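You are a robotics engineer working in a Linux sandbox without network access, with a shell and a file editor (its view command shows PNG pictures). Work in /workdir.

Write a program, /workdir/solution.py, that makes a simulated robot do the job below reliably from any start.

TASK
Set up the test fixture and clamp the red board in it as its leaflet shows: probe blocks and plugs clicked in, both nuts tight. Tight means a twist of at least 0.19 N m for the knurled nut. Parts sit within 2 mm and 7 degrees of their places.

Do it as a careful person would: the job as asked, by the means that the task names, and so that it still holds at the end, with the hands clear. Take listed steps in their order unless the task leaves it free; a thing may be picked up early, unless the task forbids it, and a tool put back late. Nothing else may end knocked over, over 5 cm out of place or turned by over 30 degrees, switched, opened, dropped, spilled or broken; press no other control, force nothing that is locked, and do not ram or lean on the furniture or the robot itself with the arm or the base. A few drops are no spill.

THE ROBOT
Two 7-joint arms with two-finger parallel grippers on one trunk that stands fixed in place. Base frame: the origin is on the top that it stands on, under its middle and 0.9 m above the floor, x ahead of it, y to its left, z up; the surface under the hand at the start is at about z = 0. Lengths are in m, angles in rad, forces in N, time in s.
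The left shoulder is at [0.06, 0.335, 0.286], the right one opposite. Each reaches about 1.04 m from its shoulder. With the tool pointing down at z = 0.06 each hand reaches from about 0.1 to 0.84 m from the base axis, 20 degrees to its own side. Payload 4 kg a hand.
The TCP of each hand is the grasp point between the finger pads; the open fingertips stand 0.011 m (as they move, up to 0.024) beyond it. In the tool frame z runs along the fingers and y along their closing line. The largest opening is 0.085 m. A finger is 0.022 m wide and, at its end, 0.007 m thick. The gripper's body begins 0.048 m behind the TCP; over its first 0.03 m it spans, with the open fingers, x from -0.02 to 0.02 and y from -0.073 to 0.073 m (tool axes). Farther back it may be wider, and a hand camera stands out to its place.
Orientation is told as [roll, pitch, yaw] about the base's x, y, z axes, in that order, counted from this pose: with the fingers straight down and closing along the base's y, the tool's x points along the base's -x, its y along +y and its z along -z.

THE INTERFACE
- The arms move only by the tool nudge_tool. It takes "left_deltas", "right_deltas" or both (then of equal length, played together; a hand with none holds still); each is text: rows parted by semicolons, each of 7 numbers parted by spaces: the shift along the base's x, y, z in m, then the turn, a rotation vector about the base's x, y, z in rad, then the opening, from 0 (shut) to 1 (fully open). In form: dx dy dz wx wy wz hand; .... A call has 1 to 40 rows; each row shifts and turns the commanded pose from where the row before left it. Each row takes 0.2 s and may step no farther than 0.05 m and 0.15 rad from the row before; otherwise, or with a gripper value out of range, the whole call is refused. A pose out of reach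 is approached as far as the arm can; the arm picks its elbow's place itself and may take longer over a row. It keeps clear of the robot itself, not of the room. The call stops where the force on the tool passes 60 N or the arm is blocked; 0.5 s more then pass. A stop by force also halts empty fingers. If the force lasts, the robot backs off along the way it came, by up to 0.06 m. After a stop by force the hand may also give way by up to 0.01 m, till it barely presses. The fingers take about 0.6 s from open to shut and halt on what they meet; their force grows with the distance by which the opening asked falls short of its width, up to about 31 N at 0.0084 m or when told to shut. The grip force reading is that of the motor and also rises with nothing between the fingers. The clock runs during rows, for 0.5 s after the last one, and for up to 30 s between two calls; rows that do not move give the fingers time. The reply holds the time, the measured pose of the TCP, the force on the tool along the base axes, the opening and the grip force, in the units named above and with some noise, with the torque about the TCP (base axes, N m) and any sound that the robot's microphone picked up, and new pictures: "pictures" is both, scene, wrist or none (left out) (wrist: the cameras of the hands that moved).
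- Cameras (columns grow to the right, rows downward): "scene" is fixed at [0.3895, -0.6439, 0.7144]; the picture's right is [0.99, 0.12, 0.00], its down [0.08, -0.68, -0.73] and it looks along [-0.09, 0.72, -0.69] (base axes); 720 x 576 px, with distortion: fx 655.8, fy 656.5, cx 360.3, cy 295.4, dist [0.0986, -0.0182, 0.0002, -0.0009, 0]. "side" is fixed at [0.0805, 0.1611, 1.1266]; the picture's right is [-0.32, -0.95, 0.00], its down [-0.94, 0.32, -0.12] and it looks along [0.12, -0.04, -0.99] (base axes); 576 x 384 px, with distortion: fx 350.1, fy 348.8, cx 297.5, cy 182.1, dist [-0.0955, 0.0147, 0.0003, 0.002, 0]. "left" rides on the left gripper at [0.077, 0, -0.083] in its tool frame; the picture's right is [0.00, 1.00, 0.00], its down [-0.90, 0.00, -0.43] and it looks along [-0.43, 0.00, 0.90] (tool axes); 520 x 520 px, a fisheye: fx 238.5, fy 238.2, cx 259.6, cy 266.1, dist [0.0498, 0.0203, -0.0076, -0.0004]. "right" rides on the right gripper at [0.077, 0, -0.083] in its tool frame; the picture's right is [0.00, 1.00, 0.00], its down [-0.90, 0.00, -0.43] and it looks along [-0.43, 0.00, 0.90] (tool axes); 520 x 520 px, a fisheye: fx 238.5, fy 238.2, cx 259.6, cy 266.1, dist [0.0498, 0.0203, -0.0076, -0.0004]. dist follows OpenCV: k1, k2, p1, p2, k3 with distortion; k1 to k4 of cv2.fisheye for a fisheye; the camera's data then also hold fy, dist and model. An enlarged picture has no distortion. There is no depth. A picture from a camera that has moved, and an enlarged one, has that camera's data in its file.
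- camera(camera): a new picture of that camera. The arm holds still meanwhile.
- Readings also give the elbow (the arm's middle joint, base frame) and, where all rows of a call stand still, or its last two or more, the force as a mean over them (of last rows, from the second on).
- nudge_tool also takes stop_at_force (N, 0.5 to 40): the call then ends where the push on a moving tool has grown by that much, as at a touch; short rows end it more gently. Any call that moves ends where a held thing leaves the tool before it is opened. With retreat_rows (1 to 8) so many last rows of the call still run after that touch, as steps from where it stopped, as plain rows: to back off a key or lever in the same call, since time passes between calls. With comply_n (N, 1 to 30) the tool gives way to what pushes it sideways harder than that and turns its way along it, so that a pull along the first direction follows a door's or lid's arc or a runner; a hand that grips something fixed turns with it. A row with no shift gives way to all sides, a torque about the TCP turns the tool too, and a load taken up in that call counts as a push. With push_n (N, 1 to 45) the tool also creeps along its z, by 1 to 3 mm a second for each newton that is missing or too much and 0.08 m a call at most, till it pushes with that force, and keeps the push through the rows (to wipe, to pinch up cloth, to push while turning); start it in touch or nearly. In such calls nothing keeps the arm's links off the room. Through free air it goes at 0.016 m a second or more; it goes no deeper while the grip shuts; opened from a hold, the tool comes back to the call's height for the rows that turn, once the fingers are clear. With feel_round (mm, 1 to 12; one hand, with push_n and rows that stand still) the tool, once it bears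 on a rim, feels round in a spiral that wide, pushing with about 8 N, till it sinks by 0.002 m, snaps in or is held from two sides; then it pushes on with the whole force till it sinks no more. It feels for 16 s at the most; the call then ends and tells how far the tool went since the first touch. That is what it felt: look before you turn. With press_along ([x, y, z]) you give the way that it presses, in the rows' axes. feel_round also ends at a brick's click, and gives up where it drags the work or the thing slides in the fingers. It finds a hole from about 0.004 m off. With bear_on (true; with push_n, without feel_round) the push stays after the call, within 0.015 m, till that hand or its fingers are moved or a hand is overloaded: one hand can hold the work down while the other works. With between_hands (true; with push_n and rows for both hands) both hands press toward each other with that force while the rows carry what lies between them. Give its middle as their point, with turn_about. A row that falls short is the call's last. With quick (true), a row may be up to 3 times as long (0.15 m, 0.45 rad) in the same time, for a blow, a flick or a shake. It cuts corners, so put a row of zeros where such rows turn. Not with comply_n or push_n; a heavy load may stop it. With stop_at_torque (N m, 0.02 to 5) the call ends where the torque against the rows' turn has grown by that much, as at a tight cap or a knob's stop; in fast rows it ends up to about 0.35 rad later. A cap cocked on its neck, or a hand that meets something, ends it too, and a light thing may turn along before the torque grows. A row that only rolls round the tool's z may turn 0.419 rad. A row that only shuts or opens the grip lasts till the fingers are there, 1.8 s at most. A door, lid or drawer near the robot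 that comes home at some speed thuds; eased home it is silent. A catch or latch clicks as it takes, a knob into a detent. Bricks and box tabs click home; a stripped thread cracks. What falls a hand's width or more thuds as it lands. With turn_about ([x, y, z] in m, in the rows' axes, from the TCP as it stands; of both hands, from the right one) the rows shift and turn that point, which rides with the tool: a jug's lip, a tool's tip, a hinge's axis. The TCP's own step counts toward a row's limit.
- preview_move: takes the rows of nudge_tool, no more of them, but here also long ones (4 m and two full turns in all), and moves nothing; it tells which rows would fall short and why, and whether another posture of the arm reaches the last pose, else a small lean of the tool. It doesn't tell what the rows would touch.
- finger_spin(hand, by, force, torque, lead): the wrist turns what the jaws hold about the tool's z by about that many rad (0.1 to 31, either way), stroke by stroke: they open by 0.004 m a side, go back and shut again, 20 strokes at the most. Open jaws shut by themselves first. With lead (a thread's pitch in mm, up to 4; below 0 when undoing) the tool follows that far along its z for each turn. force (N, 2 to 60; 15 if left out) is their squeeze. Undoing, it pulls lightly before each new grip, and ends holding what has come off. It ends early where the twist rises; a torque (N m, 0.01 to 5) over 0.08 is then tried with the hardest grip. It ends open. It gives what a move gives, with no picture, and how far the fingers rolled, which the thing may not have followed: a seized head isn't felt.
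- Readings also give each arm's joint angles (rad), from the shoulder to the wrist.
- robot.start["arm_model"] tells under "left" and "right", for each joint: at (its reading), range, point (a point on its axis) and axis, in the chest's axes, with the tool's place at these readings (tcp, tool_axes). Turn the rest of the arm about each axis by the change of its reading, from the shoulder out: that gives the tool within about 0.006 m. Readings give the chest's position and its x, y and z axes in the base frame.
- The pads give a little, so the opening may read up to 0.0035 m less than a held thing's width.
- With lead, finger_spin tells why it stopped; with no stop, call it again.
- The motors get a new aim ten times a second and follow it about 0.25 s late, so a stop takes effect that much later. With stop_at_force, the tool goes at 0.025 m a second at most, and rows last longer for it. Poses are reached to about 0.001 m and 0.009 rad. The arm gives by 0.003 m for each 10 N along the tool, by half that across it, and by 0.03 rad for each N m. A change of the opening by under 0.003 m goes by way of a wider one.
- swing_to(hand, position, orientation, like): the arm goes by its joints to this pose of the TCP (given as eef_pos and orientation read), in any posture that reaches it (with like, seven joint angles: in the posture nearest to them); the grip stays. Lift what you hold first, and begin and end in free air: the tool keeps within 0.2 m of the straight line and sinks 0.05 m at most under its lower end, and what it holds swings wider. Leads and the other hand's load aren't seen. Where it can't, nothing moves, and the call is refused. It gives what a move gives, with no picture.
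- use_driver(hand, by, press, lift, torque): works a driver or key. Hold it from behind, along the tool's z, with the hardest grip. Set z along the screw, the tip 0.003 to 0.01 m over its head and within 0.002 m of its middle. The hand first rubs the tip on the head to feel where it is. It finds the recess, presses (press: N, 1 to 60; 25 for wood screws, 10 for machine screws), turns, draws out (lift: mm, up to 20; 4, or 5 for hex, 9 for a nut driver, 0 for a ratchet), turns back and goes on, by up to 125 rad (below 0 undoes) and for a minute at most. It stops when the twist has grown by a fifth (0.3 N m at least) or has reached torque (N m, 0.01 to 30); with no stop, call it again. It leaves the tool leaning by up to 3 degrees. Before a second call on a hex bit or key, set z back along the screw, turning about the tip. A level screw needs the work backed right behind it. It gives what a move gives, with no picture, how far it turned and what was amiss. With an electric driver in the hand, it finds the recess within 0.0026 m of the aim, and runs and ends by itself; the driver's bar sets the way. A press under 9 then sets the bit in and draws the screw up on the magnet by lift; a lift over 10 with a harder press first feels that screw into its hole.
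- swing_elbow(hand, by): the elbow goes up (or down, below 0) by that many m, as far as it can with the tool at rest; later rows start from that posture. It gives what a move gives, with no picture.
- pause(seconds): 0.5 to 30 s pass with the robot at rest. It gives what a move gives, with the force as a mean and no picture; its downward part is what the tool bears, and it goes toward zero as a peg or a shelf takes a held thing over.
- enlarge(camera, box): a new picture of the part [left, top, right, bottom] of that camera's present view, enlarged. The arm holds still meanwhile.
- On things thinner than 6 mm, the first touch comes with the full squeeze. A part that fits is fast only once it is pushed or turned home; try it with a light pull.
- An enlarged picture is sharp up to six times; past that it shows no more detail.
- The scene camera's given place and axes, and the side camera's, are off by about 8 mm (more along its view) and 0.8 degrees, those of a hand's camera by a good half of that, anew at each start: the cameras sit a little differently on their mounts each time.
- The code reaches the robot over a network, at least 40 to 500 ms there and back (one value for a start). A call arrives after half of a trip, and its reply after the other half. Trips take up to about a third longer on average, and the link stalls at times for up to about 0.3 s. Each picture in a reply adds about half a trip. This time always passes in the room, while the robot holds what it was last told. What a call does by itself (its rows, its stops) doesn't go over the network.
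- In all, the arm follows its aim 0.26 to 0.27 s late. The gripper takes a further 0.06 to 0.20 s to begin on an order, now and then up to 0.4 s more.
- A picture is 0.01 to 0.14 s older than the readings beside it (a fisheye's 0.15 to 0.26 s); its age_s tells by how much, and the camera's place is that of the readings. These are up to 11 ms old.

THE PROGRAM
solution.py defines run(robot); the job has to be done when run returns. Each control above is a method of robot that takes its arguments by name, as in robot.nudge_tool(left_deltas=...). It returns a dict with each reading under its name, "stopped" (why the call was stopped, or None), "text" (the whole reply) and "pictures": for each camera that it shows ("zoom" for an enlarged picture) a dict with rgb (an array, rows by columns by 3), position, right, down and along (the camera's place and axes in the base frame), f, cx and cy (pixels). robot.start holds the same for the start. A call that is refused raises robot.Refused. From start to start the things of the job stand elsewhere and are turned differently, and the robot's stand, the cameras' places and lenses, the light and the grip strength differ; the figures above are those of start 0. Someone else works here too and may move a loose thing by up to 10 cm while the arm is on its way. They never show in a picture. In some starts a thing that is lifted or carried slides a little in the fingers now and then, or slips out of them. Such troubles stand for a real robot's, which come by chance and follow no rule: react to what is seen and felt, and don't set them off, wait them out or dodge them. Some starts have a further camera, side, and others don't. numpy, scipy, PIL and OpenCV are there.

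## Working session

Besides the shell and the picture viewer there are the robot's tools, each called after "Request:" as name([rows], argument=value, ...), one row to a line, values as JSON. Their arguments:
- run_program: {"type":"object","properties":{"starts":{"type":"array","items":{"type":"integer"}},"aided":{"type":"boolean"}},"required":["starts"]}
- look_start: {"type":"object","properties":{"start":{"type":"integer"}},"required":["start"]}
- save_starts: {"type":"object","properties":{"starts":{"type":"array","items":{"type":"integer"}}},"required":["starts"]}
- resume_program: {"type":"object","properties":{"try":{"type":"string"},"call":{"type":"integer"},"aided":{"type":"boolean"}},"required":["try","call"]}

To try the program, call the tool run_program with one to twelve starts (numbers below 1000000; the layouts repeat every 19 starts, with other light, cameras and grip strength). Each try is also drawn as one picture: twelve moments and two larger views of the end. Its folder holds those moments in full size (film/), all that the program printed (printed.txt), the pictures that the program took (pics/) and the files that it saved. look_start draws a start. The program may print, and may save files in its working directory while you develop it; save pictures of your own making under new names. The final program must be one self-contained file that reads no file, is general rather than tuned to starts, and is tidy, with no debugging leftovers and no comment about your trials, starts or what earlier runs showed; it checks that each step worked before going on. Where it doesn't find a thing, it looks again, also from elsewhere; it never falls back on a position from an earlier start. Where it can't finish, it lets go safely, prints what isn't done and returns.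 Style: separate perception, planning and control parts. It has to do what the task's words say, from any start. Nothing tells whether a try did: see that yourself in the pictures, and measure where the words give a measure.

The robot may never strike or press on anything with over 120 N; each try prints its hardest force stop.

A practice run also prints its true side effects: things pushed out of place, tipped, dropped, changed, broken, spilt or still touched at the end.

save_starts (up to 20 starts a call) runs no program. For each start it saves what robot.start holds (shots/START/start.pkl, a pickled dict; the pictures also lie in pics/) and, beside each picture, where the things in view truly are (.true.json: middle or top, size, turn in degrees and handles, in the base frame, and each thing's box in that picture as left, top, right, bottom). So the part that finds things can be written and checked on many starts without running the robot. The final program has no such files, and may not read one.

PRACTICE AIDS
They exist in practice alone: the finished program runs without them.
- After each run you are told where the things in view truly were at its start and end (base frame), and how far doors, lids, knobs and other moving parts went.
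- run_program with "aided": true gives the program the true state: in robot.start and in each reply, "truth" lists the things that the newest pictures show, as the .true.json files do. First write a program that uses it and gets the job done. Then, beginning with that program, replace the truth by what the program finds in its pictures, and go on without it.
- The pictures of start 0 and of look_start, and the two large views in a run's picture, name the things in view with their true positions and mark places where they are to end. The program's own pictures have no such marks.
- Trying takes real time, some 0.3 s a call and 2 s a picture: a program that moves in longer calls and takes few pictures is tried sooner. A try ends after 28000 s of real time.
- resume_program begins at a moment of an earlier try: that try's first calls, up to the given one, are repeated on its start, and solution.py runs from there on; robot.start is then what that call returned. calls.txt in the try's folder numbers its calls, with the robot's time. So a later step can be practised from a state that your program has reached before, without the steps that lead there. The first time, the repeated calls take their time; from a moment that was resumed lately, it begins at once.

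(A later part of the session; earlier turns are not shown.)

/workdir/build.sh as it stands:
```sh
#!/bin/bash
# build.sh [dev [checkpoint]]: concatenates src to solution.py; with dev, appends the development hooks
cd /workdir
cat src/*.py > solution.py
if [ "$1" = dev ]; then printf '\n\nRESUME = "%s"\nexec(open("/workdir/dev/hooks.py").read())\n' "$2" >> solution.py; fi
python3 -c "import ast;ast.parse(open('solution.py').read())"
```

Request:
resume_program(try="028_start6", call=546, aided=true)

```text
start 6: the program ran to its end; ended at 1495 s after 195 calls; force stops 0; side effects: none; picture: runs/029_start6/film.png
truly, at the start (base frame, m): test fixture middle [0.362, 0.13, 0.047], turned -90.0 degrees; locating pin middle [0.566, 0.395, 0.016], turned -134.0 degrees; support post middle [0.169, 0.468, 0.012], turned -178.0 degrees; stop sleeve middle [0.191, 0.359, 0.02], turned 111.0 degrees; locating pin middle [0.473, 0.415, 0.006], turned -85.0 degrees; support post middle [0.377, 0.289, 0.012], turned -103.0 degrees; stop sleeve middle [0.144, 0.247, 0.02], turned 74.0 degrees; sensor board middle [0.166, -0.007, 0.014], turned -48.0 degrees; pressure plate middle [0.436, -0.145, 0.026], turned 56.0 degrees; probe block middle [0.483, 0.197, 0.012], turned -104.0 degrees; probe block middle [0.45, 0.278, 0.012], turned 109.0 degrees; probe block middle [0.142, 0.117, 0.012], turned 39.0 degrees; probe block middle [0.504, 0.152, 0.012], turned 1.0 degrees; knurled nut middle [0.221, 0.132, 0.008], turned -55.0 degrees; knurled nut middle [0.378, 0.459, 0.021], turned -46.0 degrees; coding plug middle [0.095, -0.124, 0.016], turned 163.0 degrees
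truly, at the end (base frame, m): test fixture middle [0.362, 0.13, 0.047], turned -90.0 degrees; locating pin middle [0.348, 0.186, 0.043], turned -161.0 degrees; support post middle [0.412, 0.186, 0.039], turned -119.0 degrees; stop sleeve middle [0.38, 0.038, 0.056], turned -21.0 degrees; locating pin middle [0.412, 0.074, 0.043], turned -66.0 degrees; support post middle [0.348, 0.074, 0.039], turned -134.0 degrees; stop sleeve middle [0.38, 0.222, 0.056], turned 59.0 degrees; sensor board middle [0.38, 0.13, 0.059], turned -90.0 degrees; pressure plate middle [0.38, 0.129, 0.08], turned 90.0 degrees; probe block middle [0.399, 0.154, 0.04], turned -90.0 degrees; probe block middle [0.399, 0.106, 0.04], turned 90.0 degrees; probe block middle [0.361, 0.154, 0.04], turned 90.0 degrees; probe block middle [0.361, 0.106, 0.04], turned 90.0 degrees; knurled nut middle [0.38, 0.038, 0.091], turned -97.0 degrees; knurled nut middle [0.38, 0.222, 0.091], turned -110.0 degrees; coding plug middle [0.296, 0.164, 0.044], turned 90.0 degrees
Done: the board is clamped in the fixture.
```

```bash
cd /workdir && rm -rf bak/src_030 && cp -r src bak/src_030 && ./build.sh dev && grep -n -E '^(DROPS|FAKE_POP|NUT_TEST)' dev/hooks_now.py; cd dev; python3 show.py 029_start6 'plate|confirm|TROUBLE' | head -12 | cut -c1-160
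```

```text
51:NUT_TEST=False
76:DROPS=0
92:FAKE_POP=False
== 029_start6
[569 812s] NOTE dark-plate:0.4 n 1 lost []
[569 812s] PLAN pressure plate R seat 0.91 lean 44 9 w 48.8 short 0 real 725
[574 853s] confirm v001 0.45 [0.3 -0.1 -0.9] [-0.2 -0.1 0.2] at [434.7 7. 34.6] tilt 53 true[-0.7 0 1.4] t52
[574 853s] again pressure plate
[574 853s] PLAN pressure plate R STAGE 1.04 lean 17 36 w 48.8 short 0 real 751
[578 858s] confirm v002 0.49 [0. 0.3 0.4] [0.2 0.2 -0.1] at [434.8 7.2 35.] tilt 53 true[-0.8 -0.2 1.] t52
[580 862s] TROUBLE the fingers met something
[581 864s] PLAN pressure plate R STAGE 1.06 lean 17 36 w 48.8 short 0 real 767
[585 872s] confirm v003 0.54 [0.1 -0.4 0.1] [-0.3 -1. -0.3] at [434.5 6.8 35.4] tilt 52 true[-0.5 0.2 0.6] t52
[587 875s] TROUBLE the fingers met something
[588 877s] PLAN pressure plate L STAGE 1.09 lean 16 36 w 48.8 short 0 real 786
```

Request:
run_program(starts=[200,201,202,203,204,205,206,207,208,209,210,211])

```text
start 200: the program ran to its end; ended at 1125 s after 404 calls; force stops 0; side effects: none; picture: runs/030_start200/film.png
truly, at the start (base frame, m): test fixture middle [0.328, 0.454, 0.047], turned -90.0 degrees; locating pin middle [0.1, 0.571, 0.016], turned -128.0 degrees; support post middle [0.115, 0.531, 0.012], turned 159.0 degrees; stop sleeve middle [0.466, 0.647, 0.02], turned 95.0 degrees; locating pin middle [0.05, 0.685, 0.016], turned -166.0 degrees; support post middle [0.39, 0.771, 0.012], turned -133.0 degrees; stop sleeve middle [0.013, 0.564, 0.02], turned -29.0 degrees; sensor board middle [0.16, 0.192, 0.02], turned 79.0 degrees; pressure plate middle [0.324, 0.193, 0.026], turned -85.0 degrees; probe block middle [0.077, 0.745, 0.012], turned 162.0 degrees; probe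 block middle [0.443, 0.698, 0.012], turned -158.0 degrees; probe block middle [0.168, 0.428, 0.012], turned 156.0 degrees; probe block middle [-0.004, 0.614, 0.012], turned -115.0 degrees; knurled nut middle [0.403, 0.602, 0.008], turned -19.0 degrees; knurled nut middle [0.195, 0.757, 0.008], turned -50.0 degrees; coding plug middle [0.149, 0.306, 0.016], turned -93.0 degrees
truly, at the end (base frame, m): test fixture middle [0.328, 0.454, 0.047], turned -90.0 degrees; locating pin middle [0.315, 0.51, 0.043], turned 157.0 degrees; support post middle [0.378, 0.509, 0.039], turned 23.0 degrees; stop sleeve middle [0.346, 0.546, 0.056], turned 97.0 degrees; locating pin middle [0.378, 0.398, 0.043], turned 119.0 degrees; stop sleeve middle [0.346, 0.361, 0.056], turned -119.0 degrees; sensor board middle [0.346, 0.454, 0.059], turned -90.0 degrees; pressure plate middle [0.346, 0.453, 0.08], turned -90.0 degrees; probe block middle [0.365, 0.477, 0.04], turned 89.0 degrees; probe block middle [0.365, 0.429, 0.04], turned 89.0 degrees; probe block middle [0.327, 0.478, 0.04], turned 90.0 degrees; probe block middle [0.327, 0.43, 0.04], turned -91.0 degrees; knurled nut middle [0.347, 0.545, 0.091], turned -46.0 degrees; knurled nut middle [0.346, 0.361, 0.091], turned -145.0 degrees; coding plug middle [0.263, 0.489, 0.045], turned 90.0 degrees; loopback plug middle [0.262, 0.42, 0.044], turned 89.0 degrees
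Done: the board is clamped in the fixture.

start 201: the program ran to its end; ended at 1223 s after 430 calls; force stops 0; side effects: none; picture: runs/030_start201/film.png
truly, at the start (base frame, m): test fixture middle [0.312, 0.08, 0.047], turned -90.0 degrees; locating pin middle [0.187, 0.104, 0.016], turned 148.0 degrees; support post middle [0.094, 0.091, 0.012], turned 10.0 degrees; stop sleeve middle [0.446, 0.186, 0.02], turned -167.0 degrees; locating pin middle [0.172, 0.201, 0.016], turned 51.0 degrees; support post middle [0.213, 0.218, 0.012], turned -146.0 degrees; stop sleeve middle [0.286, 0.226, 0.02], turned 174.0 degrees; sensor board middle [0.215, -0.158, 0.02], turned -90.0 degrees; pressure plate middle [0.478, -0.211, 0.026], turned -28.0 degrees; probe block middle [0.521, 0.374, 0.012], turned -150.0 degrees; probe block middle [0.464, 0.271, 0.012], turned 145.0 degrees; probe block middle [0.136, 0.286, 0.012], turned 173.0 degrees; probe block middle [0.187, 0.146, 0.012], turned 55.0 degrees; knurled nut middle [0.442, 0.119, 0.008], turned 63.0 degrees; knurled nut middle [0.129, 0.164, 0.008], turned 42.0 degrees; coding plug middle [0.098, -0.156, 0.016], turned 51.0 degrees
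truly, at the end (base frame, m): test fixture middle [0.312, 0.08, 0.047], turned -90.0 degrees; locating pin middle [0.298, 0.136, 0.043], turned 137.0 degrees; support post middle [0.298, 0.024, 0.039], turned 70.0 degrees; stop sleeve middle [0.33, 0.172, 0.056], turned 149.0 degrees; locating pin middle [0.362, 0.024, 0.043], turned 24.0 degrees; support post middle [0.362, 0.135, 0.039], turned -161.0 degrees; stop sleeve middle [0.33, -0.012, 0.056], turned 143.0 degrees; sensor board middle [0.33, 0.08, 0.059], turned -90.0 degrees; pressure plate middle [0.33, 0.08, 0.08], turned -91.0 degrees; probe block middle [0.349, 0.103, 0.04], turned 89.0 degrees; probe block middle [0.349, 0.055, 0.04], turned 90.0 degrees; probe block middle [0.311, 0.104, 0.04], turned 90.0 degrees; probe block middle [0.311, 0.056, 0.04], turned 90.0 degrees; knurled nut middle [0.329, -0.012, 0.091], turned 44.0 degrees; knurled nut middle [0.33, 0.172, 0.091], turned 18.0 degrees; coding plug middle [0.246, 0.114, 0.044], turned -90.0 degrees
Done: the board is clamped in the fixture.

start 202: the program ran to its end; ended at 1219 s after 424 calls; force stops 0; side effects: none; picture: runs/030_start202/film.png
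truly, at the start (base frame, m): test fixture middle [0.362, 0.13, 0.047], turned -90.0 degrees; locating pin middle [0.539, 0.138, 0.016], turned -147.0 degrees; support post middle [0.543, 0.197, 0.012], turned 1.0 degrees; stop sleeve middle [0.219, 0.238, 0.02], turned 22.0 degrees; locating pin middle [0.183, 0.301, 0.016], turned -24.0 degrees; support post middle [0.537, 0.234, 0.012], turned -155.0 degrees; stop sleeve middle [0.493, 0.119, 0.02], turned 146.0 degrees; sensor board middle [0.211, -0.098, 0.02], turned 104.0 degrees; pressure plate middle [0.441, -0.141, 0.026], turned 102.0 degrees; probe block middle [0.17, 0.256, 0.012], turned 178.0 degrees; probe block middle [0.499, 0.28, 0.012], turned -57.0 degrees; probe block middle [0.229, 0.097, 0.012], turned -154.0 degrees; probe block middle [0.187, 0.166, 0.012], turned -24.0 degrees; knurled nut middle [0.266, 0.332, 0.021], turned -58.0 degrees; knurled nut middle [0.387, 0.426, 0.021], turned 20.0 degrees; coding plug middle [0.219, 0.008, 0.016], turned 18.0 degrees
truly, at the end (base frame, m): test fixture middle [0.362, 0.13, 0.047], turned -90.0 degrees; locating pin middle [0.348, 0.186, 0.043], turned -129.0 degrees; support post middle [0.412, 0.186, 0.039], turned 1.0 degrees; stop sleeve middle [0.38, 0.038, 0.056], turned -15.0 degrees; locating pin middle [0.412, 0.074, 0.043], turned -55.0 degrees; support post middle [0.348, 0.074, 0.039], turned -156.0 degrees; stop sleeve middle [0.38, 0.221, 0.056], turned 142.0 degrees; sensor board middle [0.38, 0.131, 0.059], turned -90.0 degrees; pressure plate middle [0.379, 0.13, 0.08], turned 90.0 degrees; probe block middle [0.399, 0.154, 0.04], turned 90.0 degrees; probe block middle [0.399, 0.106, 0.04], turned -90.0 degrees;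 probe block middle [0.361, 0.154, 0.04], turned -90.0 degrees; probe block middle [0.361, 0.106, 0.04], turned -90.0 degrees; knurled nut middle [0.38, 0.038, 0.091], turned -91.0 degrees; knurled nut middle [0.38, 0.222, 0.091], turned -36.0 degrees; coding plug middle [0.296, 0.164, 0.044], turned 90.0 degrees
Done: the board is clamped in the fixture.

start 203: the program ran to its end; ended at 1144 s after 401 calls; force stops 0; side effects: none; picture: runs/030_start203/film.png
truly, at the start (base frame, m): test fixture middle [0.362, 0.23, 0.047], turned -90.0 degrees; locating pin middle [0.479, 0.306, 0.016], turned -70.0 degrees; support post middle [0.146, 0.326, 0.012], turned 98.0 degrees; stop sleeve middle [0.513, 0.374, 0.02], turned 92.0 degrees; locating pin middle [0.128, 0.241, 0.016], turned -101.0 degrees; support post middle [0.25, 0.301, 0.012], turned -90.0 degrees; stop sleeve middle [0.21, 0.258, 0.02], turned 133.0 degrees; sensor board middle [0.146, 0.101, 0.007], turned 12.0 degrees; pressure plate middle [0.449, -0.039, 0.026], turned -90.0 degrees; probe block middle [0.497, 0.5, 0.012], turned 174.0 degrees; probe block middle [0.516, 0.544, 0.012], turned -71.0 degrees; probe block middle [0.227, 0.212, 0.012], turned 83.0 degrees; probe block middle [0.267, 0.561, 0.012], turned -132.0 degrees; knurled nut middle [0.172, 0.517, 0.008], turned -63.0 degrees; knurled nut middle [0.208, 0.415, 0.008], turned -30.0 degrees; coding plug middle [0.121, -0.169, 0.016], turned -91.0 degrees
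truly, at the end (base frame, m): test fixture middle [0.362, 0.23, 0.047], turned -90.0 degrees; locating pin middle [0.348, 0.286, 0.043], turned -67.0 degrees; support post middle [0.348, 0.174, 0.039], turned -156.0 degrees; stop sleeve middle [0.38, 0.138, 0.056], turned 62.0 degrees; locating pin middle [0.412, 0.174, 0.043], turned -131.0 degrees; support post middle [0.412, 0.286, 0.039], turned -104.0 degrees; stop sleeve middle [0.38, 0.322, 0.056], turned 115.0 degrees; sensor board middle [0.38, 0.23, 0.059], turned -90.0 degrees; pressure plate middle [0.38, 0.229, 0.08], turned -90.0 degrees; probe block middle [0.399, 0.254, 0.04], turned 90.0 degrees; probe block middle [0.399, 0.206, 0.04], turned -90.0 degrees; probe block middle [0.361, 0.254, 0.04], turned 90.0 degrees; probe block middle [0.361, 0.206, 0.04], turned 90.0 degrees; knurled nut middle [0.38, 0.322, 0.091], turned -143.0 degrees; knurled nut middle [0.38, 0.138, 0.091], turned -78.0 degrees; coding plug middle [0.296, 0.264, 0.044], turned -89.0 degrees
Done: the board is clamped in the fixture.

start 204: the program ran to its end; ended at 1080 s after 398 calls; force stops 0; side effects: none; picture: runs/030_start204/film.png
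truly, at the start (base frame, m): test fixture middle [0.362, 0.23, 0.047], turned -90.0 degrees; locating pin middle [0.248, 0.085, 0.016], turned -67.0 degrees; support post middle [0.117, 0.469, 0.012], turned -127.0 degrees; stop sleeve middle [0.187, 0.327, 0.02], turned 18.0 degrees; locating pin middle [0.149, 0.391, 0.016], turned -49.0 degrees; support post middle [0.528, 0.401, 0.012], turned 11.0 degrees; stop sleeve middle [0.338, 0.571, 0.02], turned 172.0 degrees; sensor board middle [0.356, 0.024, 0.02], turned -96.0 degrees; pressure plate middle [0.488, -0.067, 0.026], turned 97.0 degrees; probe block middle [0.527, 0.477, 0.012], turned 106.0 degrees; probe block middle [0.191, 0.401, 0.012], turned 139.0 degrees; probe block middle [0.227, 0.257, 0.012], turned 17.0 degrees; probe block middle [0.156, 0.247, 0.012], turned 163.0 degrees; knurled nut middle [0.216, 0.482, 0.008], turned 95.0 degrees; knurled nut middle [0.49, 0.537, 0.008], turned 127.0 degrees; coding plug middle [0.213, 0.008, 0.016], turned -123.0 degrees
truly, at the end (base frame, m): test fixture middle [0.362, 0.23, 0.047], turned -90.0 degrees; locating pin middle [0.348, 0.285, 0.043], turned -66.0 degrees; support post middle [0.411, 0.285, 0.039], turned 99.0 degrees; stop sleeve middle [0.38, 0.137, 0.056], turned -12.0 degrees; locating pin middle [0.412, 0.174, 0.043], turned -79.0 degrees; support post middle [0.348, 0.174, 0.039], turned -19.0 degrees; stop sleeve middle [0.38, 0.322, 0.056], turned 125.0 degrees; sensor board middle [0.38, 0.229, 0.059], turned -90.0 degrees; pressure plate middle [0.38, 0.23, 0.08], turned 90.0 degrees; probe block middle [0.399, 0.254, 0.04], turned 89.0 degrees; probe block middle [0.399, 0.206, 0.04], turned 90.0 degrees; probe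 block middle [0.361, 0.254, 0.04], turned 90.0 degrees; probe block middle [0.361, 0.206, 0.04], turned 90.0 degrees; knurled nut middle [0.38, 0.322, 0.091], turned 4.0 degrees; knurled nut middle [0.38, 0.138, 0.091], turned 32.0 degrees; coding plug middle [0.296, 0.264, 0.044], turned -90.0 degrees
Done: the board is clamped in the fixture.

start 205: the program ran to its end; ended at 1255 s after 476 calls; force stops 0; side effects: none; picture: runs/030_start205/film.png
truly, at the start (base frame, m): test fixture middle [0.362, 0.13, 0.047], turned -90.0 degrees; locating pin middle [0.19, 0.266, 0.016], turned -93.0 degrees; support post middle [0.483, 0.21, 0.012], turned 151.0 degrees; stop sleeve middle [0.491, 0.089, 0.02], turned 24.0 degrees; locating pin middle [0.515, 0.333, 0.016], turned -23.0 degrees; support post middle [0.139, 0.14, 0.012], turned -172.0 degrees; stop sleeve middle [0.472, 0.465, 0.02], turned -163.0 degrees; sensor board middle [0.184, 0.019, 0.007], turned -14.0 degrees; pressure plate middle [0.433, -0.114, 0.026], turned 103.0 degrees; probe block middle [0.12, 0.232, 0.012], turned 89.0 degrees; probe block middle [0.212, 0.183, 0.012], turned -21.0 degrees; probe block middle [0.214, 0.11, 0.012], turned -118.0 degrees; probe block middle [0.35, 0.457, 0.012], turned -135.0 degrees; knurled nut middle [0.175, 0.381, 0.008], turned -51.0 degrees; knurled nut middle [0.263, 0.417, 0.021], turned -138.0 degrees; coding plug middle [0.069, -0.069, 0.016], turned -171.0 degrees
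truly, at the end (base frame, m): test fixture middle [0.359, 0.128, 0.047], turned -92.0 degrees; locating pin middle [0.407, 0.071, 0.043], turned -114.0 degrees; support post middle [0.41, 0.183, 0.039], turned 18.0 degrees; stop sleeve middle [0.38, 0.219, 0.056], turned 41.0 degrees; locating pin middle [0.347, 0.184, 0.043], turned -55.0 degrees; support post middle [0.344, 0.073, 0.039], turned 156.0 degrees; stop sleeve middle [0.375, 0.035, 0.056], turned 135.0 degrees; sensor board middle [0.377, 0.128, 0.059], turned -92.0 degrees; pressure plate middle [0.377, 0.127, 0.08], turned 88.0 degrees; probe block middle [0.397, 0.151, 0.04], turned 89.0 degrees; probe block middle [0.395, 0.103, 0.04], turned -92.0 degrees; probe block middle [0.359, 0.152, 0.04], turned -91.0 degrees; probe block middle [0.358, 0.104, 0.04], turned 88.0 degrees; knurled nut middle [0.375, 0.035, 0.091], turned -174.0 degrees; knurled nut middle [0.38, 0.219, 0.091], turned 119.0 degrees; coding plug middle [0.294, 0.164, 0.044], turned -92.0 degrees
Done: the board is clamped in the fixture.

start 206: the program ran to its end; ended at 1196 s after 479 calls; force stops 0; side effects: none; picture: runs/030_start206/film.png
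truly, at the start (base frame, m): test fixture middle [0.29, 0.192, 0.047], turned 92.0 degrees; locating pin middle [0.451, 0.263, 0.016], turned 33.0 degrees; support post middle [0.297, 0.335, 0.012], turned -74.0 degrees; stop sleeve middle [0.219, 0.367, 0.02], turned 95.0 degrees; locating pin middle [0.54, 0.511, 0.016], turned 129.0 degrees; support post middle [0.401, 0.345, 0.012], turned 104.0 degrees; stop sleeve middle [0.371, 0.58, 0.02], turned 123.0 degrees; sensor board middle [0.15, -0.128, 0.02], turned 89.0 degrees; pressure plate middle [0.497, -0.077, 0.026], turned -15.0 degrees; probe block middle [0.428, 0.307, 0.012], turned 139.0 degrees; probe block middle [0.133, 0.445, 0.012], turned 172.0 degrees; probe block middle [0.445, 0.142, 0.012], turned 34.0 degrees; probe block middle [0.585, 0.511, 0.012], turned 38.0 degrees; knurled nut middle [0.202, 0.428, 0.008], turned 4.0 degrees; knurled nut middle [0.359, 0.396, 0.021], turned 134.0 degrees; coding plug middle [0.466, 0.094, 0.016], turned 96.0 degrees
truly, at the end (base frame, m): test fixture middle [0.29, 0.192, 0.047], turned 92.0 degrees; locating pin middle [0.238, 0.245, 0.043], turned 50.0 degrees; stop sleeve middle [0.268, 0.283, 0.056], turned 83.0 degrees; locating pin middle [0.306, 0.136, 0.043], turned 73.0 degrees; support post middle [0.242, 0.134, 0.039], turned 120.0 degrees; stop sleeve middle [0.275, 0.099, 0.056], turned 28.0 degrees; sensor board middle [0.272, 0.19, 0.059], turned 92.0 degrees; pressure plate middle [0.271, 0.191, 0.08], turned 92.0 degrees; probe block middle [0.254, 0.166, 0.04], turned 93.0 degrees; probe block middle [0.252, 0.214, 0.04], turned 93.0 degrees; probe block middle [0.292, 0.168, 0.04], turned 93.0 degrees; probe block middle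 [0.29, 0.216, 0.04], turned -88.0 degrees; knurled nut middle [0.268, 0.283, 0.091], turned -37.0 degrees; knurled nut middle [0.275, 0.099, 0.091], turned 34.0 degrees; coding plug middle [0.357, 0.161, 0.044], turned 92.0 degrees; loopback plug middle [0.354, 0.229, 0.044], turned 93.0 degrees
Done: the board is clamped in the fixture.

start 207: the program ran to its end; ended at 1079 s after 376 calls; force stops 0; side effects: none; picture: runs/030_start207/film.png
truly, at the start (base frame, m): test fixture middle [0.362, 0.23, 0.047], turned -90.0 degrees; locating pin middle [0.16, 0.452, 0.016], turned 85.0 degrees; support post middle [0.251, 0.273, 0.012], turned -157.0 degrees; stop sleeve middle [0.135, 0.328, 0.02], turned -80.0 degrees; locating pin middle [0.486, 0.332, 0.016], turned -168.0 degrees; support post middle [0.482, 0.07, 0.012], turned 172.0 degrees; stop sleeve middle [0.2, 0.367, 0.02], turned -20.0 degrees; sensor board middle [0.206, -0.081, 0.019], turned -88.0 degrees; pressure plate middle [0.481, -0.038, 0.026], turned -160.0 degrees; probe block middle [0.218, 0.434, 0.012], turned -67.0 degrees; probe block middle [0.214, 0.263, 0.012], turned -114.0 degrees; probe block middle [0.123, 0.568, 0.012], turned -32.0 degrees; probe block middle [0.502, 0.286, 0.012], turned -62.0 degrees; knurled nut middle [0.459, 0.568, 0.008], turned 152.0 degrees; knurled nut middle [0.297, 0.579, 0.008], turned -151.0 degrees; coding plug middle [0.227, 0.169, 0.016], turned -171.0 degrees
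truly, at the end (base frame, m): test fixture middle [0.362, 0.23, 0.047], turned -90.0 degrees; locating pin middle [0.348, 0.286, 0.043], turned 2.0 degrees; support post middle [0.348, 0.174, 0.039], turned 159.0 degrees; stop sleeve middle [0.379, 0.138, 0.056], turned -105.0 degrees; locating pin middle [0.412, 0.174, 0.043], turned 172.0 degrees; support post middle [0.412, 0.286, 0.039], turned -159.0 degrees; stop sleeve middle [0.38, 0.321, 0.056], turned -63.0 degrees; sensor board middle [0.38, 0.23, 0.059], turned -90.0 degrees; pressure plate middle [0.379, 0.23, 0.08], turned -90.0 degrees; probe block middle [0.399, 0.254, 0.04], turned -90.0 degrees; probe block middle [0.399, 0.206, 0.04], turned -89.0 degrees; probe block middle [0.361, 0.254, 0.04], turned -90.0 degrees; probe block middle [0.361, 0.206, 0.04], turned -90.0 degrees; knurled nut middle [0.38, 0.138, 0.091], turned 60.0 degrees; knurled nut middle [0.38, 0.322, 0.091], turned 137.0 degrees; coding plug middle [0.296, 0.264, 0.044], turned -90.0 degrees
Done: the board is clamped in the fixture.

start 208: the program ran to its end; ended at 1203 s after 401 calls; force stops 0; side effects: none; picture: runs/030_start208/film.png
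truly, at the start (base frame, m): test fixture middle [0.262, 0.43, 0.047], turned -90.0 degrees; locating pin middle [0.352, 0.782, 0.016], turned 98.0 degrees; support post middle [0.155, 0.772, 0.012], turned 72.0 degrees; stop sleeve middle [0.099, 0.749, 0.02], turned 158.0 degrees; locating pin middle [0.221, 0.767, 0.016], turned -57.0 degrees; support post middle [0.252, 0.261, 0.012], turned 53.0 degrees; stop sleeve middle [0.037, 0.645, 0.02], turned -61.0 degrees; sensor board middle [0.068, 0.477, 0.007], turned 173.0 degrees; pressure plate middle [0.323, 0.111, 0.026], turned -84.0 degrees; probe block middle [0.047, 0.706, 0.012], turned -113.0 degrees; probe block middle [0.375, 0.437, 0.012], turned 109.0 degrees; probe block middle [0.089, 0.682, 0.012], turned 95.0 degrees; probe block middle [0.118, 0.613, 0.012], turned 110.0 degrees; knurled nut middle [0.304, 0.682, 0.021], turned -177.0 degrees; knurled nut middle [0.275, 0.783, 0.008], turned 160.0 degrees; coding plug middle [0.231, 0.017, 0.016], turned 89.0 degrees
truly, at the end (base frame, m): test fixture middle [0.262, 0.429, 0.047], turned -90.0 degrees; locating pin middle [0.312, 0.374, 0.043], turned 68.0 degrees; support post middle [0.311, 0.486, 0.039], turned 28.0 degrees; stop sleeve middle [0.28, 0.338, 0.056], turned 66.0 degrees; locating pin middle [0.247, 0.486, 0.043], turned -133.0 degrees; support post middle [0.248, 0.374, 0.039], turned 54.0 degrees; stop sleeve middle [0.28, 0.521, 0.056], turned -123.0 degrees; sensor board middle [0.279, 0.43, 0.059], turned -90.0 degrees; pressure plate middle [0.28, 0.429, 0.08], turned 90.0 degrees; probe block middle [0.299, 0.454, 0.04], turned -90.0 degrees; probe block middle [0.299, 0.406, 0.04], turned 90.0 degrees; probe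 block middle [0.261, 0.453, 0.04], turned 90.0 degrees; probe block middle [0.261, 0.405, 0.04], turned 90.0 degrees; knurled nut middle [0.28, 0.338, 0.091], turned 99.0 degrees; knurled nut middle [0.28, 0.522, 0.091], turned 102.0 degrees; coding plug middle [0.196, 0.464, 0.044], turned -90.0 degrees
Done: the board is clamped in the fixture.

start 209: the simulator could not run this start; take another

start 210: the program ran to its end; ended at 1150 s after 411 calls; force stops 0; side effects: none; picture: runs/030_start210/film.png
truly, at the start (base frame, m): test fixture middle [0.309, 0.2, 0.047], turned -95.0 degrees; locating pin middle [0.144, 0.298, 0.016], turned -96.0 degrees; support post middle [0.136, 0.488, 0.012], turned 79.0 degrees; stop sleeve middle [0.175, 0.254, 0.02], turned -143.0 degrees; locating pin middle [0.442, 0.23, 0.016], turned -118.0 degrees; support post middle [0.194, 0.528, 0.012], turned 176.0 degrees; stop sleeve middle [0.462, 0.19, 0.02], turned 46.0 degrees; sensor board middle [0.265, -0.008, 0.02], turned -90.0 degrees; pressure plate middle [0.511, -0.049, 0.026], turned -179.0 degrees; probe block middle [0.407, 0.554, 0.012], turned 171.0 degrees; probe block middle [0.519, 0.41, 0.012], turned 167.0 degrees; probe block middle [0.13, 0.371, 0.012], turned -148.0 degrees; probe block middle [0.498, 0.48, 0.012], turned 44.0 degrees; knurled nut middle [0.351, 0.354, 0.008], turned 47.0 degrees; knurled nut middle [0.23, 0.347, 0.008], turned 8.0 degrees; coding plug middle [0.125, 0.109, 0.016], turned -148.0 degrees
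truly, at the end (base frame, m): test fixture middle [0.309, 0.2, 0.047], turned -95.0 degrees; locating pin middle [0.354, 0.14, 0.043], turned -125.0 degrees; support post middle [0.363, 0.251, 0.039], turned 44.0 degrees; stop sleeve middle [0.335, 0.29, 0.056], turned -162.0 degrees; locating pin middle [0.3, 0.257, 0.043], turned -136.0 degrees; support post middle [0.29, 0.145, 0.039], turned 112.0 degrees; stop sleeve middle [0.319, 0.106, 0.056], turned 55.0 degrees; sensor board middle [0.327, 0.199, 0.059], turned -95.0 degrees; pressure plate middle [0.326, 0.199, 0.08], turned -95.0 degrees; probe block middle [0.348, 0.22, 0.04], turned 85.0 degrees; probe block middle [0.343, 0.173, 0.04], turned 85.0 degrees; probe block middle [0.31, 0.224, 0.04], turned -95.0 degrees; probe block middle [0.306, 0.176, 0.04], turned -95.0 degrees; knurled nut middle [0.319, 0.106, 0.091], turned -37.0 degrees; knurled nut middle [0.335, 0.29, 0.091], turned -26.0 degrees; coding plug middle [0.246, 0.239, 0.044], turned -95.0 degrees
Done: the board is clamped in the fixture.

start 211: the simulator could not run this start; take another
```

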